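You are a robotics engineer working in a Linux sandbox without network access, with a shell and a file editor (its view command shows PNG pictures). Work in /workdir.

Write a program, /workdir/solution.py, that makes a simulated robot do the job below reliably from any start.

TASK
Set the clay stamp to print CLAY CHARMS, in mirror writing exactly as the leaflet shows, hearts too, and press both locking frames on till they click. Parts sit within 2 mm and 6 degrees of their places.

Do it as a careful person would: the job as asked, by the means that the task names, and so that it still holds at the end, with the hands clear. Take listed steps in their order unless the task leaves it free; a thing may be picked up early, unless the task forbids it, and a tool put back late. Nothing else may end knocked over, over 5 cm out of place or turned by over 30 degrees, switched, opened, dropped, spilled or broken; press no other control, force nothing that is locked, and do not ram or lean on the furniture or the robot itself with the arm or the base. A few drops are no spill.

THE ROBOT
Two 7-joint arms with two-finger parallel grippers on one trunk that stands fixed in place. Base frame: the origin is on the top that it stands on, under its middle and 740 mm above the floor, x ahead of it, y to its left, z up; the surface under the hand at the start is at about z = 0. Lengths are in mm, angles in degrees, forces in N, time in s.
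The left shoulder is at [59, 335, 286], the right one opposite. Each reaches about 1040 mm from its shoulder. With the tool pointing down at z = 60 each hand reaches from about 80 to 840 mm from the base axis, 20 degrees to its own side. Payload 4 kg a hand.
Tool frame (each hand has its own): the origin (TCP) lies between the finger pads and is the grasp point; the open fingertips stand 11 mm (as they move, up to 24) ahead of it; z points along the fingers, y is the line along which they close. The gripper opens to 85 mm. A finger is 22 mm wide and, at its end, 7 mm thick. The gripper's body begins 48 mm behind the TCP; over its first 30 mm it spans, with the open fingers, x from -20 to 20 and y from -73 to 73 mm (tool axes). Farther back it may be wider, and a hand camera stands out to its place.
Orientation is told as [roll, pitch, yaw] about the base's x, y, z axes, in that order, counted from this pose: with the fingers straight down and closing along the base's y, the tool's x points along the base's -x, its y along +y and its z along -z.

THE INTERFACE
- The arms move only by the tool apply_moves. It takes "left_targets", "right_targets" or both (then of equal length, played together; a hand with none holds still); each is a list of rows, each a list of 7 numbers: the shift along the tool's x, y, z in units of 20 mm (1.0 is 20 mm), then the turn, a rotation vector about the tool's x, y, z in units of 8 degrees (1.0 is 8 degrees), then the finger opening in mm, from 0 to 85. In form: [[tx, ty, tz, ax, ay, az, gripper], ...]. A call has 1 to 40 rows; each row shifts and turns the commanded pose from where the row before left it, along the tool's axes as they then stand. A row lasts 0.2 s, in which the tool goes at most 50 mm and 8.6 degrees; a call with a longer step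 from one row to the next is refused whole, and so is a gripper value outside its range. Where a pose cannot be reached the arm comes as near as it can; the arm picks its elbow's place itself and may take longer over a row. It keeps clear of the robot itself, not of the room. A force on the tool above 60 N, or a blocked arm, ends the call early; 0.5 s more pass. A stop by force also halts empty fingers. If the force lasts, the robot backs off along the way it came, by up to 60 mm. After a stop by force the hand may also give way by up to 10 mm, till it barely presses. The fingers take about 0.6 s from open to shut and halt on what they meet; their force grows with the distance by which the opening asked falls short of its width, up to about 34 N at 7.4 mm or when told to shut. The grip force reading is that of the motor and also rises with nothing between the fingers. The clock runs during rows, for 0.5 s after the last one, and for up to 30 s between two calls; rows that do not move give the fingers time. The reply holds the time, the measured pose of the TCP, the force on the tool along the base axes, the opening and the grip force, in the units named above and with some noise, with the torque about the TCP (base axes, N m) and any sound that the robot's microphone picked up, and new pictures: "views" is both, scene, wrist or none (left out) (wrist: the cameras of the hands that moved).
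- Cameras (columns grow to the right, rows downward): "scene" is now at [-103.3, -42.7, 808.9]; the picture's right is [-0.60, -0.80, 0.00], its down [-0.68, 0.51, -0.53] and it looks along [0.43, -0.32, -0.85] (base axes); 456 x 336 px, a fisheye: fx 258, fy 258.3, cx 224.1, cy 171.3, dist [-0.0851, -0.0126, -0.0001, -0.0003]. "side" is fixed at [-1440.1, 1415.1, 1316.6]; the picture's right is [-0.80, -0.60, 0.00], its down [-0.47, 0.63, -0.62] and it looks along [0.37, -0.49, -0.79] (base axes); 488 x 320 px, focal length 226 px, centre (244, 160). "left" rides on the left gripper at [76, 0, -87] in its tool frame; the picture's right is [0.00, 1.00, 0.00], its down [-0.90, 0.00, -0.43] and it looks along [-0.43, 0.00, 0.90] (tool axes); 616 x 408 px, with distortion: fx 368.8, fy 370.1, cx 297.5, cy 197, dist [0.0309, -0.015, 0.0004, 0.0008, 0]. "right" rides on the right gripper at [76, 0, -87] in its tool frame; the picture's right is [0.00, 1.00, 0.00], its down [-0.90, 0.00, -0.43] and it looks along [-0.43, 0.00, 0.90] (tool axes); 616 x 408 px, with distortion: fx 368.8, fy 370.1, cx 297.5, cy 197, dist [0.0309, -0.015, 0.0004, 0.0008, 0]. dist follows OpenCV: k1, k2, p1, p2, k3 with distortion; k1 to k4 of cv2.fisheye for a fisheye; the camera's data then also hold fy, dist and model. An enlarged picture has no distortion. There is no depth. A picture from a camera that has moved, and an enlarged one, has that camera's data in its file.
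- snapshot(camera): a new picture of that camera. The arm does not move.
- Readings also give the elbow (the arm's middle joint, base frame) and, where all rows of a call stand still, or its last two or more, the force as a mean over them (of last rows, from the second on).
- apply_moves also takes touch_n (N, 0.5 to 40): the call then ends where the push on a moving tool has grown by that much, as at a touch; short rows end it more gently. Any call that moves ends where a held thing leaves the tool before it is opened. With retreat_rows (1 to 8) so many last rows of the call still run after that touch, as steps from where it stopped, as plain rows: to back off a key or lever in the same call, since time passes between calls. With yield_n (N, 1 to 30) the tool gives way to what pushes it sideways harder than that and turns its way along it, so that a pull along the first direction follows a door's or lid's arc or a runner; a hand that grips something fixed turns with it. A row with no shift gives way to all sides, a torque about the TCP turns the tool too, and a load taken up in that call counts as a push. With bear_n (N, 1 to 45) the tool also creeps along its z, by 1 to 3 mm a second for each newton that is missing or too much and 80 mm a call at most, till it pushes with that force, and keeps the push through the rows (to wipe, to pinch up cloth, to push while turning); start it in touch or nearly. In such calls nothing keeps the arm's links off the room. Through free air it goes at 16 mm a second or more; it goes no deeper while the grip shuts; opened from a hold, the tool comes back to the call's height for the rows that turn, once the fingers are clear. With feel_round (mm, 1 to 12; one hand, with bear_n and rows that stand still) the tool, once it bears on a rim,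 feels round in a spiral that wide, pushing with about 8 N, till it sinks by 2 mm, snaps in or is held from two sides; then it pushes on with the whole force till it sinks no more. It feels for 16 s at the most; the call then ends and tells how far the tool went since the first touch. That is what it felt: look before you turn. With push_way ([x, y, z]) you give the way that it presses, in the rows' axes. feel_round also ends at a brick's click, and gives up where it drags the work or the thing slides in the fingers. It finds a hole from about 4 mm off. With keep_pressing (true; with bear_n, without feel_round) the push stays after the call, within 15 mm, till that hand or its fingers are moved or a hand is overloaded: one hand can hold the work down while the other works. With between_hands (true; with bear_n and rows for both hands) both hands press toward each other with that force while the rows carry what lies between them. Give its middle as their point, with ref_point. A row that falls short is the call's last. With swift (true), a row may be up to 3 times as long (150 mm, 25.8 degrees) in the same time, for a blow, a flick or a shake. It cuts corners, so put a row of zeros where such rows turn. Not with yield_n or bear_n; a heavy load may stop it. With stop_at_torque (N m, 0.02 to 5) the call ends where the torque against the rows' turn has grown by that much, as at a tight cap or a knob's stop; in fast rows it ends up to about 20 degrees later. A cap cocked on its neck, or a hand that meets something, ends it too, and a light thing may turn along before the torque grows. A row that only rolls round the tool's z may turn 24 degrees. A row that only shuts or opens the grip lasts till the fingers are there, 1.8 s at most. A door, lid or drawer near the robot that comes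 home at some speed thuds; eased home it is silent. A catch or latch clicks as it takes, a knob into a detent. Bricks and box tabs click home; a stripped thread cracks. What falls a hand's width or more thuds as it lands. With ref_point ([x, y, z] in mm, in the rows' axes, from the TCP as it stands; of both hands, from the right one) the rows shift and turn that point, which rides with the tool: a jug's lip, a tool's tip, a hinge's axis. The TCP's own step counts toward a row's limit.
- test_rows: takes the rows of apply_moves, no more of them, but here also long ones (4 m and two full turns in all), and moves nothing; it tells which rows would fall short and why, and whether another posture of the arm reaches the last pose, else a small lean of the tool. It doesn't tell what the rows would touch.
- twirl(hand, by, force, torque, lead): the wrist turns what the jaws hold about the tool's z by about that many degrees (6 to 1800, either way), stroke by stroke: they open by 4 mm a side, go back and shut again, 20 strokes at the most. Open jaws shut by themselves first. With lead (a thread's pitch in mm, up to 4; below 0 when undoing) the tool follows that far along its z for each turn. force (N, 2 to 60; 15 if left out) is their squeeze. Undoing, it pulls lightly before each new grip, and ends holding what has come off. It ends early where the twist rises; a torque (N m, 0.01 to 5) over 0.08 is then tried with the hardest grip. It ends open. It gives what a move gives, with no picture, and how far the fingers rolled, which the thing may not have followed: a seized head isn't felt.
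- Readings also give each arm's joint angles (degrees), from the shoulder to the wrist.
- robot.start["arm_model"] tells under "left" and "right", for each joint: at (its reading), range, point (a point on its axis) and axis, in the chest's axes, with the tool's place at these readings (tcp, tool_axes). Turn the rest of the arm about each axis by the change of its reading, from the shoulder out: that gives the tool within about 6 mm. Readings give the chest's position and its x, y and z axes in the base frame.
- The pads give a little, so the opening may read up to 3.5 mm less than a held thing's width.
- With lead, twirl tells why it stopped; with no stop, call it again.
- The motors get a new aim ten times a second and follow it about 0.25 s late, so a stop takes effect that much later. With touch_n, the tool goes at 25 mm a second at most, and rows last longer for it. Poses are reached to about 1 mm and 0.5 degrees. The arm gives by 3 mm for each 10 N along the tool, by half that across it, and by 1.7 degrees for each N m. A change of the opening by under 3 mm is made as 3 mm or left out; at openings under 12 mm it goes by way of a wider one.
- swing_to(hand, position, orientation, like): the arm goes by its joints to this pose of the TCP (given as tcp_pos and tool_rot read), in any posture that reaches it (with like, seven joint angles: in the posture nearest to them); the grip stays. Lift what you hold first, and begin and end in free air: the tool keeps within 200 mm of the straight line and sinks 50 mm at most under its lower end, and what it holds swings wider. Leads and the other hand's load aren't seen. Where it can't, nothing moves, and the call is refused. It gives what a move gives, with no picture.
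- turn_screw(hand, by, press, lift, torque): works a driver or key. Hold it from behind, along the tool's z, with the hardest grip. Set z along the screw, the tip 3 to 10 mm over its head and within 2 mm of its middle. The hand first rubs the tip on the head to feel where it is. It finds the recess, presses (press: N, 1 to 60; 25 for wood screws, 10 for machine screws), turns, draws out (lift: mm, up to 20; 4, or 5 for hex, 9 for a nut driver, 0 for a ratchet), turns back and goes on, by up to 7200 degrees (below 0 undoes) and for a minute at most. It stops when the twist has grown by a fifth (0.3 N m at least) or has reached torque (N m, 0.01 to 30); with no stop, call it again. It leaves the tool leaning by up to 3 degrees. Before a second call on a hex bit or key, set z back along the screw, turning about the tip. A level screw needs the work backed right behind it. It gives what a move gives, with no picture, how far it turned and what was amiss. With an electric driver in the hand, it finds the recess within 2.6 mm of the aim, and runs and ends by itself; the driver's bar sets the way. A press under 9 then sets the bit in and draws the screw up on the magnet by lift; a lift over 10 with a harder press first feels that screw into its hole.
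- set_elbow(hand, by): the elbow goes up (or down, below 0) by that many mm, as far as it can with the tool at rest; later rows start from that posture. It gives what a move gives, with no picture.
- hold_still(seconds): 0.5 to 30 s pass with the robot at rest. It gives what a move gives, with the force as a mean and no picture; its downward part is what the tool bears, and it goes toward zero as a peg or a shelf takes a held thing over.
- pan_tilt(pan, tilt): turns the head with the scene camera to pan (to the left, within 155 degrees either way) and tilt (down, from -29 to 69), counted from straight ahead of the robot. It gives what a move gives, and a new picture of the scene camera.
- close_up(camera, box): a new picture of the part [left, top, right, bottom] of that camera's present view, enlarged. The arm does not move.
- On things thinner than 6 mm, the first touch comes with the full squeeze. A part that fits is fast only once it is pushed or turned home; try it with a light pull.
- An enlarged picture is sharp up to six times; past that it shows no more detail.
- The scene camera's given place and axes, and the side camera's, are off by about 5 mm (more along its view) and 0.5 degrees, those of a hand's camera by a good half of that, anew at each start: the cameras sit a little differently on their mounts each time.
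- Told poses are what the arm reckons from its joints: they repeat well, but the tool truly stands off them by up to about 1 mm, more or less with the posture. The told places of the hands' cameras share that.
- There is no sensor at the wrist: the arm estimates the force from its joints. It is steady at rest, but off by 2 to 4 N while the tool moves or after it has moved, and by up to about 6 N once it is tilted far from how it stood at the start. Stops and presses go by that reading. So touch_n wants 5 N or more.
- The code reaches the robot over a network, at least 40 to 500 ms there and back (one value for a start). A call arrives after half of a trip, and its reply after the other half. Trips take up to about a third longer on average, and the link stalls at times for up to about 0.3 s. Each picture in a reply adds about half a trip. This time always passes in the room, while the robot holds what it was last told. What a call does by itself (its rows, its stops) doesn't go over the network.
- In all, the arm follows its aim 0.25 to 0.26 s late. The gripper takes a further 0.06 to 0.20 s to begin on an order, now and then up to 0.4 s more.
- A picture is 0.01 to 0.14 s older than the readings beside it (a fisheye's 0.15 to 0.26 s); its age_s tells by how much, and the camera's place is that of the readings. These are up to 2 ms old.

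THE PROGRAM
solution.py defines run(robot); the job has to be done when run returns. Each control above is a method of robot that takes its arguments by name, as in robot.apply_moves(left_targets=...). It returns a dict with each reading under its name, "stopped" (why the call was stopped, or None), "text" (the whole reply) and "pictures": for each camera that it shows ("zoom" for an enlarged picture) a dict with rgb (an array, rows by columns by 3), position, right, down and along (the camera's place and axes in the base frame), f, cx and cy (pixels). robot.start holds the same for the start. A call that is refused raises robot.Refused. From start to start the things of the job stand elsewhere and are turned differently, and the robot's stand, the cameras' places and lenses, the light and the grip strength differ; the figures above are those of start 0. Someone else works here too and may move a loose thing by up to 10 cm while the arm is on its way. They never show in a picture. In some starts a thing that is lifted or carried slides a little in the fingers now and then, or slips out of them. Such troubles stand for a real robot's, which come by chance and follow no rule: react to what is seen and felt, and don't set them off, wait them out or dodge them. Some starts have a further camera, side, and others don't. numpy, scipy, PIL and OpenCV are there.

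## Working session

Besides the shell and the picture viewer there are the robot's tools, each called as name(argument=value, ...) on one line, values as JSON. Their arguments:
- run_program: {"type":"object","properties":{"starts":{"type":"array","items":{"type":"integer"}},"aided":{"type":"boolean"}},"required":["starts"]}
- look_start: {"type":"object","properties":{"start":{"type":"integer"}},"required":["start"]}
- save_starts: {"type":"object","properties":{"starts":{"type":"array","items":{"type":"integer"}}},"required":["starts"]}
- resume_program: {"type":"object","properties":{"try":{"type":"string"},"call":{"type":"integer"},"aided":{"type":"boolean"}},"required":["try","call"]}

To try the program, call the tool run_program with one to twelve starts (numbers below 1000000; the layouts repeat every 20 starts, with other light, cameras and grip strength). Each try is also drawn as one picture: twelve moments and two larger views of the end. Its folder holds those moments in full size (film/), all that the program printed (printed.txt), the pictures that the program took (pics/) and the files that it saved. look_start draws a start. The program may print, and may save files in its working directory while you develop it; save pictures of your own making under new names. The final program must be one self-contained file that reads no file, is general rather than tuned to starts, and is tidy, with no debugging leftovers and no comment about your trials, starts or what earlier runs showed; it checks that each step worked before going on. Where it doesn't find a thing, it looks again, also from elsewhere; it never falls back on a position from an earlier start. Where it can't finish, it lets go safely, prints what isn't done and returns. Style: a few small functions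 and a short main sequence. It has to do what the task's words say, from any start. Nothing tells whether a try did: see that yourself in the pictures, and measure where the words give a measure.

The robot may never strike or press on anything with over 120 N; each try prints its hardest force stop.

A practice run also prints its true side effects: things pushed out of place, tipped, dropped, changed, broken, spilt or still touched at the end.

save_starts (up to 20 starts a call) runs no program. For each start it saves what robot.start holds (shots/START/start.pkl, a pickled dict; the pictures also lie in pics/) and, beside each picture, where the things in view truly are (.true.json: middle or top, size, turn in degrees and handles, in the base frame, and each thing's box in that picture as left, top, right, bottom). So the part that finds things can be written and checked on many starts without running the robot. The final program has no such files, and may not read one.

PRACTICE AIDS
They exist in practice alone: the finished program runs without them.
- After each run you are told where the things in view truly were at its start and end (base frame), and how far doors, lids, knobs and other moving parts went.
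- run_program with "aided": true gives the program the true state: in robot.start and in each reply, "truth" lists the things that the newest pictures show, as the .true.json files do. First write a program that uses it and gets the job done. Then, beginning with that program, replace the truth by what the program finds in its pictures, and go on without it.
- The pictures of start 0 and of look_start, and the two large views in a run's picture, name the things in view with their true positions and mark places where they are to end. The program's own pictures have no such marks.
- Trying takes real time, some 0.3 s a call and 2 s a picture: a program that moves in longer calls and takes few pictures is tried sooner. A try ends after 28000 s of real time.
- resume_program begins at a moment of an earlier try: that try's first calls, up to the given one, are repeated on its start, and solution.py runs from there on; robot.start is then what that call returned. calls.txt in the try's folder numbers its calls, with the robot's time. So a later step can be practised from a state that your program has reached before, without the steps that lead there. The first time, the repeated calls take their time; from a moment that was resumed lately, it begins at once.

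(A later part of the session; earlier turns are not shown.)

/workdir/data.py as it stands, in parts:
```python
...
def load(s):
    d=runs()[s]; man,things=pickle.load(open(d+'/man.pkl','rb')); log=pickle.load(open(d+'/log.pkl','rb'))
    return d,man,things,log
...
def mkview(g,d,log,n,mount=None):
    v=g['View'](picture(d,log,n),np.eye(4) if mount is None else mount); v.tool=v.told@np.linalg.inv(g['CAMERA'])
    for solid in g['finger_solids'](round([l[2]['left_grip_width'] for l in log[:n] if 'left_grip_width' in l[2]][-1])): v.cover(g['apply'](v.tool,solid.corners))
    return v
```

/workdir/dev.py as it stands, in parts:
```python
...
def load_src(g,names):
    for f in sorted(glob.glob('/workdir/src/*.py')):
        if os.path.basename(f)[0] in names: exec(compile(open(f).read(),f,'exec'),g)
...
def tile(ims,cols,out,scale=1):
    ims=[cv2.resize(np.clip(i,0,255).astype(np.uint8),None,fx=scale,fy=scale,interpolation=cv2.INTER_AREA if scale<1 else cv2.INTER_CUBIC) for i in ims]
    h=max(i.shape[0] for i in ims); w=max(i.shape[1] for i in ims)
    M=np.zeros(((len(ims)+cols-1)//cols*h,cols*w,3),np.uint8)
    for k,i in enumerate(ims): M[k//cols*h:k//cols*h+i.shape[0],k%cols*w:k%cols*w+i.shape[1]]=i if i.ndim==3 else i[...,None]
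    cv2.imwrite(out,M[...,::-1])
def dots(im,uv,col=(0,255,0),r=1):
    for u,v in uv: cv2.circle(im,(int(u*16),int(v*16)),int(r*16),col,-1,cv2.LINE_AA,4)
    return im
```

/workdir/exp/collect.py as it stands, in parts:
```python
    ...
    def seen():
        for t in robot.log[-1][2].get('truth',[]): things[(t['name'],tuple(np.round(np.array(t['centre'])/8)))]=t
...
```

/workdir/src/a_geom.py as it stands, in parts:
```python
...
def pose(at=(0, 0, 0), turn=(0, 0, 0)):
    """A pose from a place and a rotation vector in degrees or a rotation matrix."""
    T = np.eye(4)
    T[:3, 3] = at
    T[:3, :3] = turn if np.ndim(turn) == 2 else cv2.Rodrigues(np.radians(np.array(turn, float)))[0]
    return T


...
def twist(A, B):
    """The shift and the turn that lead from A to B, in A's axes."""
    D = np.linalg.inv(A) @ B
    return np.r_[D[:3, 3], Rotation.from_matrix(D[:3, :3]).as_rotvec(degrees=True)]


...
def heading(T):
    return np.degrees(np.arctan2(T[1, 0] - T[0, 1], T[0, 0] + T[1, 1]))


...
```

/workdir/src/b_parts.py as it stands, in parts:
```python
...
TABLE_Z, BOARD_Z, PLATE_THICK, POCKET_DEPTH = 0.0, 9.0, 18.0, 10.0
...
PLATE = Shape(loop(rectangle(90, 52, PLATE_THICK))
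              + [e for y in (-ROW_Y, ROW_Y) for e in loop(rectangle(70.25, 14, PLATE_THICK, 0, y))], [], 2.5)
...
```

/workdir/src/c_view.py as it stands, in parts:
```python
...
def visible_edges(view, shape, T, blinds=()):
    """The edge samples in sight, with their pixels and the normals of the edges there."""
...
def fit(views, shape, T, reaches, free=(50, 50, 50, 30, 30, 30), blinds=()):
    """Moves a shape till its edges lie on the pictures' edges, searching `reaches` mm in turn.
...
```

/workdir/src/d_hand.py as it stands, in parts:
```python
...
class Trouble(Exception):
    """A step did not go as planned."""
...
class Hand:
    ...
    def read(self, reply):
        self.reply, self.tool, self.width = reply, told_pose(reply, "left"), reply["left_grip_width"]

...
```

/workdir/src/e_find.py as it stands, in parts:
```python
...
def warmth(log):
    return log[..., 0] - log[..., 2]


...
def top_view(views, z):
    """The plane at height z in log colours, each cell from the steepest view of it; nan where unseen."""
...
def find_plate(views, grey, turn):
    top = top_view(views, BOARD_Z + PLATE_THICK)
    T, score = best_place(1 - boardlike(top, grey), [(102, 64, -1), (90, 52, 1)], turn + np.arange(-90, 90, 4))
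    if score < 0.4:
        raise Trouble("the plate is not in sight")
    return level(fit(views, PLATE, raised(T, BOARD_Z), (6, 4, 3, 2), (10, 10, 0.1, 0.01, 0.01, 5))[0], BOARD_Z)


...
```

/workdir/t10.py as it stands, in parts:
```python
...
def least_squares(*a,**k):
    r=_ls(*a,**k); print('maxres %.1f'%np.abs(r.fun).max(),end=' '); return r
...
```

```bash
cd /workdir && cat src/f_stamp.py src/g_plan.py
```

```text
# ---------------------------------------------------------------- reading stamps

Stamp = collections.namedtuple("Stamp", "pose glyph")

LEVELS = np.array([TABLE_Z, BOARD_Z, BOARD_Z + PLATE_THICK - POCKET_DEPTH, BOARD_Z + PLATE_THICK])
UPRIGHT, LYING = [(0, 0, 0)], [(0, 90, 0), (101.5, 0, 0), (0, -90, 0), (-101.5, 0, 0)]
LEANING = [(a, 0, 0) for a in (20, 45, 70, 180)] + [(0, a, 0) for a in (20, 45, 70)]


def middle(T):
    return apply(T, STAMP_MIDDLE)


def resting(at, spin, rest):
    """A stamp with its middle over a point and its lowest corner at that point's height."""
    T = pose((*at[:2], 0), (0, 0, spin)) @ pose(turn=rest) @ pose(-STAMP_MIDDLE)
    return raised(T, at[2] - apply(T, STAMP_CORNERS)[:, 2].min())


@functools.lru_cache(None)
def glyph_image(glyph):
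    """A stamp's top at 2 pixels to the millimetre, rows along its x and columns along its y."""
    image = np.full((36 * 8, 34 * 8), 255, np.uint8)
    lines = [np.round(np.array(stroke)[:, ::-1] * 16 + (135.5, 143.5)).astype(np.int32) for stroke in STROKES[glyph]]
    if glyph == "*":
        cv2.fillPoly(image, lines, 0)
    cv2.polylines(image, lines, False, 0, 4 if glyph == "*" else 42)
    return cv2.GaussianBlur(cv2.resize(image, (34, 36), interpolation=cv2.INTER_AREA).astype(np.float32), (0, 0), 1)


def read_glyph(view, T, turns, reach):
    """The glyph, pose and score that match a stamp's top best, within `reach` mm of T and at one of the turns."""
    n, best = int(2 * reach), []
    grid = np.mgrid[-17.5 - n:18 + n, -16.5 - n:17 + n, 54.4:55].reshape(3, 36 + 2 * n, -1).transpose(1, 2, 0) / 2
    green = cv2.GaussianBlur(view.rgb[..., 1], (0, 0), 0.3 * view.scale(T[:3, 3]))
    for turn in turns:
        turned = T @ pose(turn=(0, 0, turn))
        patch = sample(green, view.project(apply(turned, grid)))
        for glyph in STROKES:
            _, score, _, (y, x) = cv2.minMaxLoc(cv2.matchTemplate(patch, glyph_image(glyph), cv2.TM_CCOEFF_NORMED))
            best.append((score, glyph, turn, (x - n) / 2, (y - n) / 2))
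    score, glyph, turn, x, y = max(best)
    return glyph, T @ pose(turn=(0, 0, turn)) @ pose((x, y, 0)), score


def face_points(solid, chosen):
    """Points spread over a solid's big faces, with their normals."""
    out = []
    for plane in solid.planes[np.abs(solid.planes[:, :3]).max(1) > 0.99]:
        corners = solid.corners[np.abs(solid.corners @ plane[:3] + plane[3]) < 1e-3]
        if chosen(plane):
            out += [np.r_[corners.mean(0) * (1 - k) + c * k, plane[:3]] for c in corners for k in (0.35, 0.75)]
    return np.array(out)


FACES = [(CREAM, face_points(BODY, lambda plane: abs(plane[2]) < 0.5)),
         (TAN, face_points(FOOT, lambda plane: plane[2] < 0.5))]


def colour_match(view, T, grey, shifts=np.zeros((1, 2))):
    """How well the faces in sight show the body's and the foot's colours, for each shift in the picture."""
    total, count = 0, 1e-6
    for colour, faces in FACES:
        points = apply(T, faces[:, :3])
        facing = ((faces[:, 3:] @ T[:3, :3].T) * (view.eye - points)).sum(1) / np.linalg.norm(view.eye - points[0])
        seen = warmth(sample(view.log, view.project(points)[:, None] + shifts)) - grey
        total = total + np.maximum(facing, 0) @ ramp(np.abs(seen - colour - 0.02), 0.17, 0.08)
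        count += np.maximum(facing, 0).sum()
    return total / count


def tumbled_guesses(view, at, grey):
    """The likeliest ways for a stamp to lie near a point, by edges and colours."""
    scale, guesses = view.scale(at), []
    shifts = np.mgrid[-9:10:1.5, -9:10:1.5].reshape(2, -1).T * scale
    smooth = cv2.GaussianBlur(view.log, (0, 0), 0.7 * scale)
    slopes = np.dstack([cv2.Sobel(smooth, -1, *d) * scale / 8 for d in ((1, 0), (0, 1))])
    for rest, spin in itertools.product(UPRIGHT + LYING[:2] + LEANING, range(0, 360, 15)):
        T = pose(at, (0, 0, spin)) @ pose(turn=rest) @ pose(-STAMP_MIDDLE)
        _, uv, normal = visible_edges(view, STAMP, T)
        if len(uv) > 30:
            g = sample(slopes[..., [1, 4]], uv[::2, None] + shifts)
            across = np.abs((g * normal[::2, None]).sum(2))
            edges = (across ** 2 / (np.linalg.norm(g, axis=2) ** 2 + 0.03 ** 2)).mean(0)
            score = edges + 0.5 * colour_match(view, T, grey, shifts)
            shift = view.pose[:3, :2] @ shifts[score.argmax()] / scale
            guesses.append((score.max(), len(guesses), pose(shift) @ T))
    return [T for _, _, T in sorted(guesses, reverse=True)[:12]]


def examine(views, at, grey, blinds):
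    """The stamp near a point, or None. Its glyph is None unless it stands upright."""
    view = views[0]

    def best_fit(guesses, reaches):
        tries = [fit(views, STAMP, T, reaches, (9, 9, 9, 15, 15, 15), blinds) for T in guesses]
        return max(tries, key=lambda t: t[1] + 0.5 * colour_match(view, t[0], grey)[0], default=(None, 0))

    _, T, score = read_glyph(view, pose(at - STAMP_MIDDLE), range(0, 360, 6), 13)
    T, quality = best_fit([T @ pose(turn=(0, 0, a)) for a in (-10, 0, 10) if score > 0.75], (2.5, 2, 1.5, 1, 0.7, 0.5))
    if quality < 0.55:
        T, quality = best_fit(tumbled_guesses(view, at, grey), (3, 2.5, 2, 1.5, 1, 0.7, 0.5))
    if quality < 0.45:
        return None
    if tilt(T) > 5:
        return Stamp(T, None)
    glyph, read, score = read_glyph(view, T, (0, 180), 1.5)
    return Stamp(pose(T[:3, 3], read[:3, :3]), glyph if score > 0.8 else None)


# ---------------------------------------------------------------- choosing grasps

Grasp = collections.namedtuple("Grasp", "pose width cost")
Plan = collections.namedtuple("Plan", "cost grasp opening target")

CROWDING = {8: 0.0, 5: 0.1, 3: 0.4, 2: 1.0, 1: 2.5}


class Terrain:
    """The height of everything on the table, a cell to the millimetre, grown by the margins of CROWDING."""

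    def __init__(self, bodies, leaflet):
        self.xy = np.mgrid[AREA_LOW[0]:AREA_HIGH[0], AREA_LOW[1]:AREA_HIGH[1]].transpose(1, 2, 0)
        height = np.zeros(self.xy.shape[:2], np.float32)
        for corners in sorted((apply(T, solid.corners) for T, solid in bodies), key=lambda c: c[:, 2].max()):
            outline = cv2.convexHull(((corners[:, :2] - AREA_LOW)[:, ::-1] * 16).round().astype(np.int32))
            cv2.fillConvexPoly(height, outline, corners[:, 2].max(), shift=4)
        for (x, y), radius, top in (((0, 0), 55, 90), ((0, 0), 22, 900), ((40, 335), 90, 300), ((40, -335), 90, 300)):
            cv2.circle(height, (int(y - AREA_LOW[1]), int(x - AREA_LOW[0])), radius, top, -1)
        height[:, 0] = 900
        self.height = np.maximum(height, leaflet_height(self.xy, leaflet)).astype(np.float32)
        self.grown = {m: cv2.dilate(self.height, cv2.getStructuringElement(cv2.MORPH_ELLIPSE, (2 * m - 1,) * 2))
                      for m in CROWDING}

    def crowding(self, T, opening):
        """What it costs to hold the hand there: little with room to spare, infinite where it can't be."""
        points = apply(T, hand_points(opening))
        i, j = np.clip((points[:, :2] - AREA_LOW).round().astype(int), 0, np.subtract(self.height.shape, 1)).T
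        cost = next((c for m, c in CROWDING.items() if (points[:, 2] > self.grown[m][i, j] + 2.5).all()), np.inf)
        return cost if cost < np.inf and reachable(T) and reachable(backed(T)) else np.inf

    def free_spots(self, near):
        """Three roomy, flat places that the hand reaches well, on the way between the given points."""
        floor = np.minimum(self.height, BOARD_Z + 1).round()
        flat = (floor <= BOARD_Z) & (cv2.morphologyEx(floor, cv2.MORPH_GRADIENT, np.ones((3, 3))) == 0)
        room = cv2.distanceTransform(flat.astype(np.uint8), cv2.DIST_L2, 5)[::5, ::5]
        xy, spots = self.xy[::5, ::5], []
        score = np.minimum(room, 55) - 0.03 * sum(np.linalg.norm(xy - p[:2], axis=2) for p in near)
        score[(np.abs(np.linalg.norm(xy - SHOULDER[:2], axis=2) - 530) > 100) | (np.abs(xy[..., 1]) > 200)] = -np.inf
        for _ in range(3):
            i, j = np.unravel_index(score.argmax(), score.shape)
            spots.append(np.r_[xy[i, j], floor[5 * i, 5 * j]])
            score[np.linalg.norm(xy - xy[i, j], axis=2) < 100] = -np.inf
        return spots


@functools.lru_cache(None)
def stamp_grasps(most_lean, least_area):
    """Tool poses in a stamp's axes at which the pads lie on two sides of its body and miss its foot."""
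    side, grasps = np.mgrid[-9.5:10, 0:1, 0.5:25].reshape(3, -1).T, []
    for lean, depth, slide in itertools.product(range(-most_lean, most_lean + 1, 10), (0, 3, 6), range(-8, 9, 2)):
        G = pose((0, 0, 19)) @ DOWN @ pose(turn=(0, lean, 0)) @ pose((slide, 0, depth - tip(19)))
        x, _, z = apply(np.linalg.inv(G), side).T
        touched = side[(np.abs(x) < 11) & (z < tip(19)), 2]
        area = (touched > 10).sum()
        for spin in (0, 90, 180, 270):
            if area >= least_area and (spin % 180 or touched.min() > 12):
                cost = max(0, 1 - area / 220) * 1.5 + 0.01 * abs(slide) + (0.05 if spin % 180 else 0)
                grasps.append(Grasp(pose(turn=(0, 0, spin)) @ G, 20 if spin % 180 else 19, cost))
    return grasps


@functools.lru_cache(None)
def frame_grasps():
    """Tool poses in a frame's axes that take it across its width, best a little toward the camera's end."""
    grasps = []
    for spin, lean, slide in itertools.product((0, 180), range(-24, 25, 8), range(-50, 51, 10)):
        G = pose((slide, 0, 3.4 + 11 * abs(np.sin(np.radians(lean))))) @ DOWN @ pose(turn=(0, lean, 0))
        grasps.append(Grasp(pose(turn=(0, 0, spin)) @ backed(G, tip(32)), 32, abs(slide + 10) / 40 + abs(lean) / 16))
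    return grasps


def best_plan(terrain, tool, thing, grasps, targets, worst):
    """The cheapest way to take a thing and set it on one of the (cost, pose) targets, or None."""
    def effort(T, before):
        lean = tilt(T @ DOWN)
        return (lean / 50) ** 2 + angle(T, before) / 600 if lean < 66 else np.inf

    best = Plan(np.inf, None, None, None)
    for cost, grasp in sorted(((g.cost + effort(thing @ g.pose, tool), g) for g in grasps), key=lambda c: c[0]):
        if cost >= best.cost:
            break
        pick = thing @ grasp.pose
        crowding, opening = min((terrain.crowding(pick, grasp.width + more) + extra, grasp.width + more)
                                for more, extra in ((12, 0), (7, 0.3)))
        if crowding > worst:
            continue
        ranked = [(cost + crowding + extra + effort(T @ grasp.pose, pick), T) for extra, T in targets]
        for total, target in sorted(ranked, key=lambda c: c[0]):
            place = target @ grasp.pose
            if total >= best.cost or apply(place, hand_points(grasp.width))[:, 2].min() < middle(target)[2] - 13:
                break
            total += max(terrain.crowding(place, grasp.width + more) for more in (0, 8))
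            if total < best.cost:
                best = Plan(total, grasp, opening, target)
    return best if best.grasp else None
```

```bash
cd /workdir && cat src/h_bench.py src/i_work.py src/z_main.py; cat exp/rec.py build.py data.py dev.py; cat t10.py t11.py
```

```text
# ---------------------------------------------------------------- what is known of the table

# Where the hand's camera surveys from: its x, and how far the tool leans outward.
STATIONS = ((760, 25), (530, 25), (330, 25), (300, 0))
SURVEY_Y = (-20, 130, -90)


class Bench:
    """The hand, the loose things, and the slots and rows that are done."""

    def __init__(self, robot):
        self.hand = Hand(robot)
        self.board, self.plate, self.grey = None, pose(turn=(0, 0, 180)), 0.0
        self.stamps, self.frames, self.filled, self.locked = [], [], set(), set()
        self.surveys, self.calibrated = 0, False

    def row_pose(self, row):
        return self.plate @ pose((0, ROW_Y * (1 - 2 * row), PLATE_THICK))

    def slot_pose(self, slot):
        return self.row_pose(slot[0]) @ pose(((slot[1] - 2.5) * PITCH, 0, -POCKET_DEPTH))

    def floor(self, at):
        on_board = BOARD_Z if covered(at[:2], self.board, 402, 152) else TABLE_Z
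        return self.plate[2, 3] + PLATE_THICK if covered(at[:2], self.plate, 90, 52) else on_board

    def mounted(self):
        """The bodies that stand on the plate."""
        return ([(self.slot_pose(slot), HEAD) for slot in self.filled]
                + [(self.row_pose(row), bar) for row in self.locked for bar in FRAME.solids])

    def terrain(self, but=None):
        bodies = [(self.board, BOARD_BULK), *((self.plate, solid) for solid in (PLATE_BULK, *PINS)), *self.mounted()]
        bodies += [(stamp.pose, solid) for stamp in self.stamps if stamp is not but for solid in (FOOT, HEAD)]
        return Terrain(bodies + [(T, FRAME_BULK) for T in self.frames if T is not but], self.hand.leaflet)

    def examine(self, views, at):
        """The stamp near a point, set down on what bears it; two views tell that height themselves."""
        stamp = examine(views, at, self.grey, [(self.plate, PLATE_BULK), *self.mounted()])
        if stamp is None:
            return None
        T, ray = stamp.pose, middle(stamp.pose) - views[0].eye
        lowest = apply(T, STAMP_CORNERS)[:, 2].min()
        if len(views) == 1:
            T = pose(ray / ray[2] * (self.floor(middle(T)) - lowest)) @ T
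        nearest = LEVELS[np.abs(LEVELS - T[2, 3]).argmin()]
        return stamp._replace(pose=level(T, nearest) if tilt(T) < 3 and abs(nearest - T[2, 3]) < 2.5 else T)

    def sits_in(self, stamp, slot):
        glyph, place = LAYOUT[slot[0]][slot[1]], self.slot_pose(slot)
        turn = angle(stamp.pose, place)
        return (stamp.glyph == glyph and gap(stamp.pose, place) < 2.5
                and (min(turn, 180 - turn) if glyph in SYMMETRIC else turn) < 5)


def station(x, y, lean):
    T = tool_pose((0, 0, 0), 180, (0, -lean, 0))
    return pulled_in(pose((x, y, 400) - (T @ CAMERA)[:3, 3]) @ T)


def survey(bench):
    """Looks the whole table over, each time from another line, and reads the stamps that are new."""
    hand, views = bench.hand, []
    stations = [station(x, SURVEY_Y[bench.surveys % len(SURVEY_Y)], lean) for x, lean in STATIONS]
    bench.surveys += 1
    for T in stations:
        hand.travel(T, 85)
        views.append(hand.look())
    bench.grey = np.nanpercentile(warmth(top_view(views, TABLE_Z)), 30)
    bench.plate = find_plate(views, bench.grey, heading(bench.plate))
    if not bench.calibrated:
        calibrate(bench)
        for view in views:
            view.mount(hand.mount)
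    if bench.board is None:
        hand.leaflet, bench.board = find_leaflet(views, bench.grey), find_board(views, bench.grey)
    taken = leaflet_height(CELLS, hand.leaflet) > 5
    for row in bench.locked:
        taken |= covered(CELLS, bench.row_pose(row), 100, 26)
    bench.frames = find_frames(views, bench.grey, taken)
    for slot in bench.filled:
        taken |= covered(CELLS, bench.slot_pose(slot), 17, 16)
    read_stamps(bench, stamp_spots(views, bench.grey, taken), stations, views)
    hand.clear_z = max([CLEAR_Z] + [middle(stamp.pose)[2] + 28 for stamp in bench.stamps])


def read_stamps(bench, spots, stations, views):
    """Takes a close look at each spot where no stamp was known, from the station that sees it best."""
    def best_station(spot):
        around = spot + rectangle(22, 22, 0)
        return np.argmin([np.linalg.norm(view.eye - spot) + 500 * (~view.shows(around)).sum() for view in views])

    def known(spot, within):
        return any(np.linalg.norm((middle(stamp.pose) - spot)[:2]) < within for stamp in bench.stamps)

    bench.stamps = [stamp for stamp in bench.stamps
                    if any(np.linalg.norm((middle(stamp.pose) - spot)[:2]) < 8 for spot in spots)]
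    for k in reversed(range(len(stations))):
        for spot in spots:
            if best_station(spot) == k and not known(spot, 14):
                if gap(bench.hand.aim, stations[k]) > 10:
                    bench.hand.travel(stations[k])
                spot = views[k].locate(views[k].project(spot), bench.floor(spot) + 20) - (0, 0, 6)
                stamp = bench.examine([bench.hand.look(spot, 34)], spot)
                if stamp and not known(middle(stamp.pose), 14):
                    bench.stamps.append(stamp)


def calibrate(bench):
    """Finds how the camera really sits on the hand, from three sides of the plate."""
    hand, seen = bench.hand, []
    for spin in (180, 90, 0):
        hand.hover(tool_pose((*bench.plate[:2, 3], 110), spin), 85)
        view, blinds = hand.look(), bench.mounted()
        T, _ = fit([view], PLATE, bench.plate, (8, 6, 4, 3, 2), (50, 50, 3, 0.3, 0.3, 3), blinds)
        T, quality = fit([view], PLATE, T, (1.5, 1, 1, 0.7, 0.7), blinds=blinds)
        if quality < 0.5:
            raise Trouble("the plate is not where it was")
        seen.append((view.told, np.linalg.inv(view.pose) @ T))

    def misses(x):
        plate, mount = pose((*x[6:8], BOARD_Z), (0, 0, x[8])), pose(x[:3], x[3:6])
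        return np.concatenate([twist(plate, told @ mount @ T) / (0.3, 0.3, 0.3, 0.15, 0.15, 0.15) for told, T in seen]
                              + [x[:6] / (3, 3, 3, 0.4, 0.4, 0.4)])

    found = least_squares(misses, np.r_[np.zeros(6), bench.plate[:2, 3], heading(bench.plate)])
    if np.abs(found.fun).max() > 6:
        raise Trouble("the views of the plate don't agree")
    x = found.x
    hand.mount, bench.plate, bench.calibrated = pose(x[:3], x[3:6]), pose((*x[6:8], BOARD_Z), (0, 0, x[8])), True


def refit_plate(bench, view, reaches, blinds=()):
    T, quality = fit([view], PLATE, bench.plate, reaches, (5, 5, 0.3, 0.05, 0.05, 2), [*bench.mounted(), *blinds])
    if quality < 0.45:
        raise Trouble("the plate is not where it was")
    bench.plate = level(T, T[2, 3])


def look_at_plate(bench, tool):
    """Checks the plate's place, ends included, from above it with the tool turned as given."""
    hand = bench.hand
    camera_side = np.r_[(tool @ CAMERA)[:2, 3] - apply(tool, (0, 0, 100))[:2], 0]
    at = bench.plate[:3, 3] + 25 * camera_side / np.linalg.norm(camera_side) + (0, 0, 115)
    hand.hover(pose(at, tool[:3, :3]))
    view = hand.look()
    blinds = held_bodies(hand, view)
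    refit_plate(bench, view, (4, 3, 2, 1.5, 1), blinds)
    if fit([view], PLATE_ENDS, bench.plate, (1.5,), (0.01,) * 6, [*bench.mounted(), *blinds])[1] < 0.4:
        raise Trouble("the plate is not where it was")
    return view


# ---------------------------------------------------------------- taking and setting down

def held_bodies(hand, view):
    if not hand.load:
        return []
    T = view.tool @ np.linalg.inv(hand.load.grasp)
    return [(T, solid) for solid in ((FOOT, HEAD) if hand.load.shape is STAMP else FRAME.solids)]


def two_views(hand, tool, at, half, opening):
    """Looks at a point from beside and from the place where the hand starts down to the tool pose."""
    views = []
    for T in (backed(tool, 60) @ pose((-40, 0, 0)), backed(tool)):
        hand.hover(off_mast(T) if not views else T, opening)
        views.append(hand.look(at, half))
    return views


def take(hand, shape, thing, plan):
    tool = thing @ plan.grasp.pose
    hand.travel(backed(tool, 35), plan.opening)
    if not hand.feel(tool, 12):
        raise Trouble("the fingers met something on the way down")
    hand.grip(0)
    hand.load = Load(shape, np.linalg.inv(thing) @ hand.tool, plan.grasp.width, hand.aim)
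    if abs(hand.width - plan.grasp.width) > 2.5:
        hand.grip(plan.opening)
        hand.load = None
        raise Trouble("the grip missed")


def measure_load(hand, view):
    """Finds how the load really lies between the pads, where it can only slide and pitch."""
    load = hand.load
    held = pose((0, -(np.linalg.inv(load.grasp))[1, 3], 0)) @ np.linalg.inv(load.grasp)
    closing = np.abs(load.grasp[:3, 1])
    free = np.r_[4 - 3.7 * closing, 0.6 + 8 * closing]
    for shifts in ([(0, 0, 0)], itertools.product((-4, 0, 4), (0, 4), (-16, -8, 0, 8, 16))):
        guesses = [view.tool @ pose((x, 0, z + 20), (0, pitch, 0)) @ backed(np.eye(4), 20) @ held for x, z, pitch in shifts]
        T, quality = max((fit([view], load.shape, T, (2, 1.5, 1, 0.7, 0.5), free) for T in guesses), key=lambda t: t[1])
        if quality > 0.55:
            hand.load = load._replace(grasp=np.linalg.inv(T) @ view.tool)
            return
    raise Trouble("what the hand holds can't be made out")


def bring_over(hand, target, half):
    """Carries the load over its target and measures it there. Returns the picture."""
    hand.hover(target @ hand.load.grasp)
    view = hand.look(apply(hand.tool, (0, 0, 35)), half)
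    measure_load(hand, view)
    return view


def lower(hand, target, force):
    """Lowers the load straight onto its target. Returns by how much it stays too high."""
    goal = target @ hand.load.grasp
    hand.glide(line(hand.aim, hand.lifted(goal), 10))
    hand.feel(raised(goal, -0.3), force)
    if hand.width < hand.load.width - 4:
        raise Trouble("the load slipped out")
    return hand.tool[2, 3] - goal[2, 3]


def release(hand):
    hand.grip(hand.load.width + 8)
    hand.load = None
    hand.rise()


def let_go(hand):
    """Sets what is still held back where it was taken, and lifts the hand clear."""
    if hand.load and hand.width > hand.load.width - 4:
        hand.hover(hand.load.origin)
        hand.feel(hand.load.origin, 8)
        release(hand)
    hand.load = None
    hand.rise()


# ---------------------------------------------------------------- the steps

def plan_stamp(bench, stamp, slot):
    """A plan that puts the stamp in the slot, else one that stands it where it can be taken better."""
    terrain, tool, glyph = bench.terrain(but=stamp), bench.hand.aim, LAYOUT[slot[0]][slot[1]]
    pockets = [(0, bench.slot_pose(slot) @ pose(turn=(0, 0, turn))) for turn in (0, 180)
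               if stamp.glyph == glyph and (turn == 0 or glyph in SYMMETRIC)]
    spots = terrain.free_spots([stamp.pose[:3, 3], bench.plate[:3, 3]])

    def stages(rests):
        poses = [(k, resting(spot, spin, rest)) for k, spot in enumerate(spots) for spin in range(0, 360, 30)
                 for rest in rests]
        return [(0.2 * k + 0.005 * abs(T[:2, 2] @ (T[:2, 3] - SHOULDER[:2])), T) for k, T in poses]

    options = [(pockets, stamp_grasps(20, 170)), (stages(UPRIGHT), stamp_grasps(100, 80))]
    options += [(stages(LYING), stamp_grasps(100, 80))] if tilt(stamp.pose) > 20 else []
    for worst, (targets, grasps) in itertools.product((1.3, 3), options):
        plan = best_plan(terrain, tool, stamp.pose, grasps, targets, worst) if targets else None
        if plan:
            return plan, targets is pockets
    raise Trouble("a stamp can't be reached")


def choose_stamp(bench, glyph):
    """What strayed onto the plate comes first, then a stamp with that glyph, then one that can't be read."""
    def distance(stamp):
        return tilt(stamp.pose) * 10 + gap(stamp.pose, bench.plate)

    strays = [stamp for stamp in bench.stamps if covered(middle(stamp.pose)[:2], bench.plate, 92, 54)]
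    fitting, unread = ([stamp for stamp in bench.stamps if stamp.glyph == g] for g in (glyph, None))
    if not strays + fitting + unread:
        raise Trouble(f"no stamp {glyph} is in sight")
    return min(strays or fitting or unread, key=distance)


def set_stamp(bench, slot):
    """Moves one stamp: into the slot if it can go there at once, else to a better place."""
    hand, rough = bench.hand, choose_stamp(bench, LAYOUT[slot[0]][slot[1]])
    plan, _ = plan_stamp(bench, rough, slot)
    at = middle(rough.pose)
    stamp = bench.examine(two_views(hand, rough.pose @ plan.grasp.pose, at, 36, plan.opening), at)
    bench.stamps = [other for other in bench.stamps if other is not rough]
    if stamp is None:
        raise Trouble("a stamp is not where it was")
    if bench.sits_in(stamp, slot):
        bench.filled.add(slot)
        return
    if stamp.glyph not in (None, rough.glyph):
        bench.stamps.append(stamp)
        return
    plan, direct = plan_stamp(bench, stamp, slot)
    take(hand, STAMP, stamp.pose, plan)
    if direct:
        insert(bench, slot, np.linalg.inv(bench.plate) @ plan.target)
    else:
        restage(bench, plan.target, stamp.glyph)


def restage(bench, target, glyph):
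    bring_over(bench.hand, target, 36)
    lower(bench.hand, target, 10)
    release(bench.hand)
    bench.stamps.append(Stamp(target, glyph))


def insert(bench, slot, place):
    """Lowers the held stamp into its pocket, lets go and checks how it sits."""
    hand = bench.hand
    look_at_plate(bench, bench.plate @ place @ hand.load.grasp)
    for _ in range(3):
        view = bring_over(hand, bench.plate @ place, 55)
        refit_plate(bench, view, (1.5, 1, 0.7), held_bodies(hand, view))
        if lower(hand, bench.plate @ place, 12) < 3.5:
            break
    else:
        raise Trouble("a stamp won't go into its pocket")
    release(hand)
    hand.hover(hand.aim @ pose((-25, 0, -15)))
    at = middle(bench.slot_pose(slot))
    if not seated(bench, hand.look(at, 30), slot):
        raise Trouble("a stamp doesn't sit in its pocket")
    bench.filled.add(slot)


def seated(bench, view, slot):
    blinds = [(bench.plate, PLATE_BULK)] + [(bench.slot_pose(other), HEAD) for other in bench.filled - {slot}]
    T, quality = fit([view], STAMP, bench.slot_pose(slot), (1.5, 1, 0.7, 0.5), (3, 3, 3, 4, 4, 4), blinds)
    glyph, _, score = read_glyph(view, T, (0,), 1)
    return quality > 0.45 and score > 0.8 and bench.sits_in(Stamp(T, glyph), slot)


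def next_step(bench):
    empty = [slot for slot in SLOTS if slot not in bench.filled]
    if empty:
        set_stamp(bench, empty[0])
    return bool(empty)


def run(robot):
    bench, lost = Bench(robot), True
    park_right_arm(robot)
    troubles = 0
    for _ in range(60):
        try:
            if lost:
                let_go(bench.hand)
                survey(bench)
                lost = False
            if not next_step(bench):
                break
        except Trouble as trouble:
            print(f"Looking again: {trouble}")
            lost = True
            troubles += 1
            if troubles > 3:
                break
    let_go(bench.hand)
import pickle, time
class Rec:
    def __init__(s, robot):
        s.r=robot; s.Refused=robot.Refused; s.start=robot.start; s.log=[('start',{},s.strip(robot.start))]
    def strip(s,o):
        o=dict(o); o['pictures']={k:{a:b for a,b in p.items() if a!='rgb'} for k,p in o.get('pictures',{}).items()}
        return o
    def __getattr__(s,name):
        def call(**k):
            try: o=getattr(s.r,name)(**k)
            except s.Refused as e:
                s.log.append((name,k,{'refused':str(e)})); print('REFUSED',name,e); raise
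            s.log.append((name,k,s.strip(o)))
            if o.get('stopped'): print('#%d stopped:'%(len(s.log)-1),o['stopped'][:110])
            return o
        return call
    def save(s): pickle.dump(s.log,open('log.pkl','wb'))
_run=run
def run(robot):
    global REC
    np.set_printoptions(suppress=True,linewidth=200,precision=1)
    REC=Rec(robot)
    try: _run(REC)
    finally: REC.save()
import sys,glob,os
# usage: build.py letters [extra files...]
letters=sys.argv[1]
out=''.join(open(f).read() for f in sorted(glob.glob('/workdir/src/*.py')) if letters=='all' or os.path.basename(f)[0] in letters)
for f in sys.argv[2:]: out+='\n\n'+open(f).read()
open('/workdir/solution.py','w').write(out)
print(len(out.splitlines()),'lines')
from dev import *
def runs(): return {int(d.split('start')[1]):d for d in sorted(glob.glob('/workdir/runs/*')) if os.path.exists(d+'/man.pkl')}
def load(s):
    d=runs()[s]; man,things=pickle.load(open(d+'/man.pkl','rb')); log=pickle.load(open(d+'/log.pkl','rb'))
    return d,man,things,log
def picfile(d,log,n):
    files=sorted(glob.glob(d+'/pics/*_zoom.png'),key=lambda f:int(os.path.basename(f).split('_')[0]))
    return files[sum(l[0]=='close_up' for l in log[:n])]
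def picture(d,log,n):
    p=dict(log[n][2]['pictures']['zoom']); p['rgb']=cv2.imread(picfile(d,log,n))[...,::-1].copy(); return p
def mkview(g,d,log,n,mount=None):
    v=g['View'](picture(d,log,n),np.eye(4) if mount is None else mount); v.tool=v.told@np.linalg.inv(g['CAMERA'])
    for solid in g['finger_solids'](round([l[2]['left_grip_width'] for l in log[:n] if 'left_grip_width' in l[2]][-1])): v.cover(g['apply'](v.tool,solid.corners))
    return v
import json,glob,pickle,os,sys,time
def load_src(g,names):
    for f in sorted(glob.glob('/workdir/src/*.py')):
        if os.path.basename(f)[0] in names: exec(compile(open(f).read(),f,'exec'),g)
import cv2,numpy as np
np.set_printoptions(suppress=True,linewidth=200,precision=2)
def pic(path):
    path=path.replace('.png','')
    p=json.load(open(path+'.json')); p['rgb']=cv2.imread(path+'.png')[...,::-1].copy(); return p
def tile(ims,cols,out,scale=1):
    ims=[cv2.resize(np.clip(i,0,255).astype(np.uint8),None,fx=scale,fy=scale,interpolation=cv2.INTER_AREA if scale<1 else cv2.INTER_CUBIC) for i in ims]
    h=max(i.shape[0] for i in ims); w=max(i.shape[1] for i in ims)
    M=np.zeros(((len(ims)+cols-1)//cols*h,cols*w,3),np.uint8)
    for k,i in enumerate(ims): M[k//cols*h:k//cols*h+i.shape[0],k%cols*w:k%cols*w+i.shape[1]]=i if i.ndim==3 else i[...,None]
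    cv2.imwrite(out,M[...,::-1])
def dots(im,uv,col=(0,255,0),r=1):
    for u,v in uv: cv2.circle(im,(int(u*16),int(v*16)),int(r*16),col,-1,cv2.LINE_AA,4)
    return im
from data import *
load_src(globals(),'abcdefghi')
class FakeHand:
    def __init__(s,views): s.views=list(views); s.mount=np.eye(4)
    def hover(s,*a): pass
    def look(s,*a): return s.views.pop(0)
import types
_ls=least_squares
def least_squares(*a,**k):
    r=_ls(*a,**k); print('maxres %.1f'%np.abs(r.fun).max(),end=' '); return r
for s in sorted(runs()):
    d,man,things,log=load(s); t0=time.time()
    views=[mkview(globals(),d,log,m[0]) for m in man if m[1]=='survey']
    b=Bench.__new__(Bench); b.filled=set(); b.locked=set(); b.grey=np.nanpercentile(warmth(top_view(views,0)),30)
    b.plate=find_plate(views,b.grey,180); b.hand=FakeHand([mkview(globals(),d,log,m[0]) for m in man if m[1]=='calib']); calibrate(b)
    M=b.hand.mount; pl=[t for t in things if t['size'][0]==180][0]
    print(s,twist(np.eye(4),M),'plate err',b.plate[:2,3]-pl['centre'][:2],'%.1f'%((heading(b.plate)-pl['yaw']+90)%180-90))
    for v in views: v.mount(M)
    b.board=find_board(views,b.grey)
    tb=[m for m in man if m[1]=='tumbled']
    for m1,m2 in zip(tb[::2],tb[1::2]):
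        t=m1[3]; t0=time.time(); st=b.examine([mkview(globals(),d,log,m[0],M) for m in (m1,m2)],np.array(t['centre'])+(3,-3,3))
        print('    tumbled',t['tilt'],middle(st.pose)-t['centre'],'tilt %.1f lowest %.1f'%(tilt(st.pose),apply(st.pose,STAMP_CORNERS)[:,2].min()),'%.1fs'%(time.time()-t0))
    E=[]
    for m in [m for m in man if m[1]=='stamp' and m[3]['tilt']<3][::3]:
        t=m[3]; st=b.examine([mkview(globals(),d,log,m[0],M)],np.array(t['centre'])+(3,-3,0)); E.append(middle(st.pose)-t['centre'])
    print('    survey err',np.mean(E,0),np.abs(E).max(0))
from data import *
load_src(globals(),'abcdefghi')
ims=[]
for s in sorted(runs()):
    d,man,things,log=load(s); pl=[t for t in things if t['size'][0]==180][0]; P=pose((*pl['centre'][:2],9),(0,0,pl['yaw']))
    seen=[];qs=[]
    for m in [m for m in man if m[1]=='calib']:
        view=mkview(globals(),d,log,m[0])
        T, _ = fit([view], PLATE, P, (8, 6, 4, 3, 2), (50, 50, 3, 0.3, 0.3, 3))
        T, q = fit([view], PLATE, T, (1.5, 1, 1, 0.7, 0.7)); qs.append(q)
        seen.append((view.told, np.linalg.inv(view.pose) @ T))
        if s==1: ims.append(dots(np.clip(view.rgb*1.4,0,255).astype(np.uint8).copy(),visible_edges(view,PLATE,T)[1],r=1))
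    def misses(x):
        plate, mount = pose((*x[6:8], BOARD_Z), (0, 0, x[8])), pose(x[:3], x[3:6])
        return np.concatenate([twist(plate, told @ mount @ T) / (0.3, 0.3, 0.3, 0.15, 0.15, 0.15) for told, T in seen]+ [x[:6] / (3, 3, 3, 0.4, 0.4, 0.4)])
    r=least_squares(misses, np.r_[np.zeros(6), P[:2, 3], heading(P)])
    print(s,np.round(qs,2),r.x[:6],r.x[6:8]-P[:2,3],r.fun[:18].round(0).astype(int))
tile(ims,3,'m1.png')
```

View /workdir/start0/pics/000_left.png

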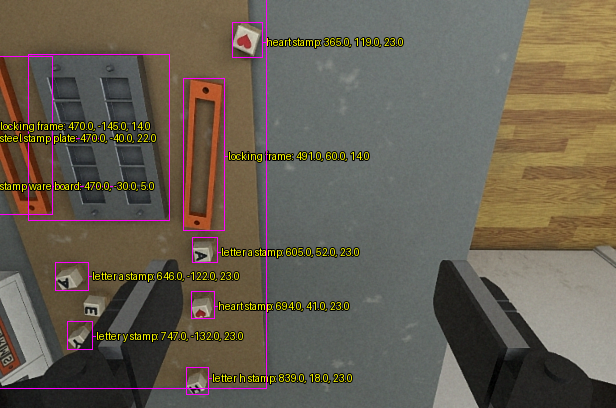

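```bash
cd /workdir && time python t11.py; cat exp/collect.py; cat lay.py; ls runs
```

```text
0 [0.74 0.74 0.78] [-3.06 -1.33 -2.22  0.17 -0.19 -0.02] [0.24 0.63] [ 1  0  0 -2  1  0  0  1  0 -1  2  0  0 -1  0 -3  0  0]
1 [0.64 0.63 0.77] [ 2.47  2.01 -3.31 -0.35 -0.64 -0.41] [-0.1  -0.12] [ 1  0  0 -7  1  0 -1  1  0 -1 -2  1  0 -1  0 -6  1  0]
2 [0.74 0.78 0.79] [ 0.32  0.02 -1.38 -0.19 -0.24 -0.14] [ 0.21 -0.1 ] [ 1  0  0 -3  2  0 -1  1  0 -1  0  0  0 -1  1 -3  1  0]
5 [0.61 0.55 0.68] [ 0.93 -2.07 -2.63 -0.3  -0.58 -0.34] [0.18 0.58] [ 0  0  0 -5  3  0  0  1  0 -3  3  1  0  0  0 -9  0  0]
7 [0.77 0.82 0.81] [ 2.08 -2.   -4.4   0.12 -0.15 -0.13] [-0.11  0.72] [ 0  0  0 -3  1  0  0  0  0 -1  0  0  0  0  0 -3  0  0]
9 [0.74 0.75 0.76] [ 0.55 -1.27 -0.1   0.11 -0.27 -0.14] [-0.81  0.06] [ 0  0  0 -2  0  0  0  0  0 -1  0  0  0  0  0 -2  0  0]
13 [0.73 0.75 0.82] [ 2.51 -2.64 -3.25  0.07 -0.73 -0.42] [-0.23 -0.57] [ 1  0  1 -5  1  0 -1  1 -1 -1 -1  0  0 -1  0 -5  0  0]
14 [0.7  0.7  0.84] [-0.34  0.52 -2.59  0.05 -0.25 -0.13] [1.2  0.26] [ 0  0  0  4 -2  0  0  0 -1  2 -1  0  0  0  1  6  0  0]
15 [0.79 0.78 0.85] [ 0.1  -0.27  3.21 -0.25 -0.07 -0.06] [0.15 0.33] [ 0  0 -1 -2  2  0 -1  0  0 -1  1  0  0  0  0 -3  1  0]
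17 [0.76 0.81 0.78] [ 0.28 -0.73 -0.2  -0.18 -0.36 -0.18] [ 0.28 -0.06] [ 0  0  1 -3  1  0  0  0  0  0 -1  0  0  0  0 -3  1  0]
18 [0.57 0.54 0.65] [ 2.09  2.78 -0.97  0.12 -0.38 -0.26] [0.06 0.06] [-1  0  0  4 -3  0  1 -1  0  4 -2  1  0  1 -1  7  1  0]
19 [0.6  0.66 0.73] [ 2.82  1.89 -1.94  0.01 -0.41 -0.26] [-0.87  0.12] [ 0  0  0 -3  1  0 -1  0 -1 -2  0  1  0  0  1 -3  0  0]
def station(x,y,z,lean,spin=180):
    T=tool_pose((0,0,0),spin,(0,-lean,0)); return pose(np.array([x,y,z])-(T@CAMERA)[:3,3])@T
def run(robot):
    hand=Hand(robot); man=[]; T0=time.time()
    note=lambda *a: man.append((len(robot.log)-1,*a))
    park_right_arm(robot); print('parked',robot.log[-1][2]['right_tcp_pos'],robot.log[-1][2]['t'])
    things={}
    def seen():
        for t in robot.log[-1][2].get('truth',[]): things[(t['name'],tuple(np.round(np.array(t['centre'])/8)))]=t
    done=[]
    for k,(x,lean,lo,hi) in enumerate([(760,25,720,2000),(530,25,500,720),(330,25,290,500),(300,0,0,290)]):
        hand.must_follow(hand.route(station(x,-20,400,lean)),still=2)
        v=hand.look(); note('survey',k); seen()
        for t in list(things.values()):
            c=np.array(t['centre'])
            if t['size'][0]==20 and lo<=c[0]<hi and all(np.linalg.norm(c-d)>5 for d in done):
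                hand.look(c,30); note('stamp',k,t); done.append(c)
        if k==0:
            robot.close_up(camera='left',box=[400,0,616,200]); note('leaflet')
    plate=[t for t in things.values() if t['size'][0]==180][0]['centre']
    for spin in (180,90,0):
        hand.must_follow(hand.route(tool_pose((plate[0],plate[1],110),spin)),still=2); hand.look(); note('calib',spin)
    for t in things.values():
        if t['size'][0]==20 and t['tilt']>5:
            c=np.array(t['centre'])
            for spin in (90,180):
                hand.must_follow(hand.route(tool_pose((c[0],c[1],90),spin)),still=2); hand.look(c,32); note('tumbled',spin,t)
    pickle.dump((man,list(things.values())),open('man.pkl','wb'))
    print('done',hand.reply['t'],round(time.time()-T0))
from dev import *
def truth(s):
    out={}
    for f in glob.glob(f'shots/{s}/pics/*.true.json'):
        for t in json.load(open(f))['things']: out[(t['name'],tuple(t['centre']))]=t
    return list(out.values())
if __name__=='__main__':
    ims=[]
    for s in range(20):
        im=np.full((460,1000,3),255,np.uint8)
        for t in sorted(truth(s),key=lambda t:-t['size'][0]):
            c=t['centre'];sz=t['size']
            r=cv2.boxPoints(((c[0],210-c[1]),(sz[0],sz[1]),-t['yaw']))
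            cv2.polylines(im,[r.astype(np.int32)],True,(255,0,0) if t['tilt']>3 else (0,0,0),2)
            n=t['name'].split()
            if 'stamp'==n[-1]: cv2.putText(im,(n[1].upper() if n[0]=='letter' else '*')+(str(t['tilt']) if t['tilt']>3 else ''),(int(c[0])+14,int(210-c[1])),0,0.8,(0,0,200),2)
            elif t['tilt']>2: cv2.putText(im,str(t['tilt']),(int(c[0])+14,int(210-c[1])),0,0.8,(0,0,200),2)
        cv2.putText(im,str(s),(5,30),0,1.1,(0,130,0),3); cv2.circle(im,(0,210),55,(0,0,0),2)
        ims.append(im)
    tile(ims,4,'m1.png',0.48)
002_start1
003_start0
004_start0
005_start0
006_start0
007_start7
007_start9
008_start0
008_start1
008_start12
008_start13
008_start14
008_start15
008_start17
008_start18
008_start19
008_start2
008_start5
009_start8
real	0m3.410s
user	0m3.422s
sys	0m0.184s
```

```bash
cd /workdir && python - <<'E'
import re
p='src/h_bench.py'; s=open(p).read()
old=s[s.index("        seen.append((view.told"):s.index("def refit_plate")]
new='''        seen.append((view.told, np.linalg.inv(view.pose) @ T @ pose((0, 0, PLATE_THICK))))

    def misses(x):
        top, mount = pose((*x[6:8], BOARD_Z + PLATE_THICK), (0, 0, x[8])), pose(x[:3], x[3:6])
        return np.concatenate([twist(top, told @ mount @ T) / (0.3, 0.3, 0.3, 1.5, 0.4, 0.15) for told, T in seen]
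                              + [x[:6] / (3, 3, 3, 0.3, 0.3, 0.3)])

    found = least_squares(misses, np.r_[np.zeros(6), bench.plate[:2, 3], heading(bench.plate)])
    if np.abs(found.fun).max() > 6:
        raise Trouble("the views of the plate don't agree")
    x = found.x
    hand.mount, bench.plate, bench.calibrated = pose(x[:3], x[3:6]), pose((*x[6:8], BOARD_Z), (0, 0, x[8])), True


'''
open(p,'w').write(s.replace(old,new))
E
time python t10.py
```

```text
maxres 1.1 0 [-3.44 -1.65 -2.23  0.08 -0.07  0.01] plate err [0.19 0.53] -0.2
    tumbled 90 [ 0.37  0.31 -0.21] tilt 90.3 lowest -0.3 1.5s
    survey err [ 0.33  1.42 -0.  ] [0.83 1.66 0.  ]
maxres 3.7 1 [ 1.01  1.19 -3.88 -0.18 -0.33 -0.18] plate err [ 1.27 -0.85] 0.2
    tumbled 45 [ 0.31 -2.19  0.34] tilt 44.7 lowest 0.4 2.6s
    survey err [2.3  1.65 0.  ] [2.48 2.05 0.  ]
maxres 0.9 2 [-0.14  0.15 -1.4  -0.15 -0.09 -0.04] plate err [ 0.14 -0.21] 0.4
    survey err [ 1.88 -0.79 -0.  ] [2.26 1.25 0.  ]
maxres 1.2 5 [-0.55 -1.96 -2.68 -0.24 -0.12 -0.05] plate err [0.08 0.28] 0.2
    survey err [ 0.95  0.97 -0.  ] [1.38 1.61 0.  ]
maxres 1.5 7 [ 1.72 -2.2  -4.42  0.07 -0.04 -0.04] plate err [-0.13  0.61] 0.1
    tumbled 30 [ 0.02  0.17 -0.29] tilt 30.1 lowest -0.1 1.8s
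    survey err [ 0.75  1.3  -0.  ] [0.9  1.45 0.  ]
maxres 0.5 9 [ 0.05 -1.49 -0.12  0.05 -0.11 -0.05] plate err [-0.81 -0.04] 0.1
    survey err [-0.72  0.13  0.  ] [1.09 0.56 0.  ]
maxres 1.6 13 [ 1.15 -2.8  -3.29  0.04 -0.32 -0.17] plate err [-0.23 -0.75] -0.0
    tumbled 101 [ 0.23 -0.35 -0.1 ] tilt 101.2 lowest -0.6 1.6s
    survey err [-0.2  -1.01  0.  ] [0.52 1.21 0.  ]
maxres 1.3 14 [-0.93  0.25 -2.63 -0.01 -0.07 -0.02] plate err [1.19 0.05] 0.3
    tumbled 101 [ 1.16 -0.14 -1.58] tilt 101.4 lowest -1.0 1.5s
    survey err [ 1.95 -0.11  0.  ] [2.1  0.42 0.  ]
maxres 1.1 15 [-0.12 -0.05  3.2  -0.17  0.    0.  ] plate err [0.1  0.21] -0.1
    tumbled 101 [ 0.53 -0.26  0.29] tilt 101.3 lowest -0.2 2.6s
    survey err [ 1.23 -0.09  0.  ] [1.44 0.29 0.  ]
maxres 0.8 17 [-0.26 -0.53 -0.22 -0.11 -0.19 -0.09] plate err [ 0.27 -0.16] 0.3
    tumbled 90 [ 0.51  0.18 -0.29] tilt 89.8 lowest -0.4 1.5s
    tumbled 101 [ 0.77 -0.15  0.7 ] tilt 101.5 lowest 0.2 1.4s
    survey err [1.12 0.   0.  ] [1.47 0.64 0.  ]
maxres 0.9 18 [ 1.14  1.94 -1.05 -0.12 -0.08 -0.06] plate err [-0.02 -0.19] 0.5
    tumbled 90 [-0.29 -0.58  0.07] tilt 91.2 lowest -0.2 1.5s
    survey err [0.29 1.4  0.  ] [0.42 1.54 0.  ]
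maxres 1.1 19 [ 1.93  1.54 -1.97 -0.08 -0.14 -0.09] plate err [-0.89 -0.01] 0.1
    tumbled 101 [-0.93  0.24 -0.18] tilt 101.3 lowest 0.3 2.4s
    survey err [-0.99 -0.02  0.  ] [1.22 0.33 0.  ]
real	0m51.309s
user	0m51.178s
sys	0m0.396s
```

```bash
cd /workdir && cat > t12.py <<'E'
from data import *
load_src(globals(),'abcdefghi')
s=int(sys.argv[1])
d,man,things,log=load(s)
views=[mkview(globals(),d,log,m[0]) for m in man if m[1]=='survey']
grey=np.nanpercentile(warmth(top_view(views,0)),30)
P=find_plate(views,grey,180); pl=[t for t in things if t['size'][0]==180][0]
print(P[:3,3]-pl['centre'],heading(P),pl['yaw'])
ims=[]
for m in [m for m in man if m[1]=='calib']:
    view=mkview(globals(),d,log,m[0])
    T1, q1 = fit([view], PLATE, P, (8, 6, 4, 3, 2), (50, 50, 3, 0.3, 0.3, 3))
    T, q = fit([view], PLATE, T1, (1.5, 1, 1, 0.7, 0.7))
    print(twist(P,T1),q1,twist(P,T),q)
    im=cv2.resize(np.clip(view.rgb*1.6,0,255).astype(np.uint8),None,fx=2,fy=2,interpolation=cv2.INTER_CUBIC)
    uv=visible_edges(view,PLATE,T)[1]*2+0.5
    dots(im,uv,r=1); lo=np.maximum(uv.min(0)-40,0).astype(int); hi=(uv.max(0)+40).astype(int)
    ims.append(im[lo[1]:hi[1],lo[0]:hi[0]])
tile(ims,2,'m1.png')
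E
python t12.py 1
```

```text
[  3.56  -0.09 -13.  ] -179.74887145051724 -180.0
[ 2.36  0.09 -4.48 -0.03  0.15 -0.19] 0.8367197513580322 [ 2.45 -0.01 -4.3  -0.27  0.56 -0.16] 0.6352547407150269
[ 3.54  1.77 -4.24 -0.01 -0.03 -0.12] 0.8942545652389526 [ 3.16  1.9  -4.39  0.24 -1.01 -0.02] 0.6301923990249634
[ 1.47 -0.08 -4.08 -0.08 -0.01 -0.14] 0.7499456405639648 [ 1.47 -0.32 -4.13 -2.13 -0.06 -0.16] 0.7121602296829224
```

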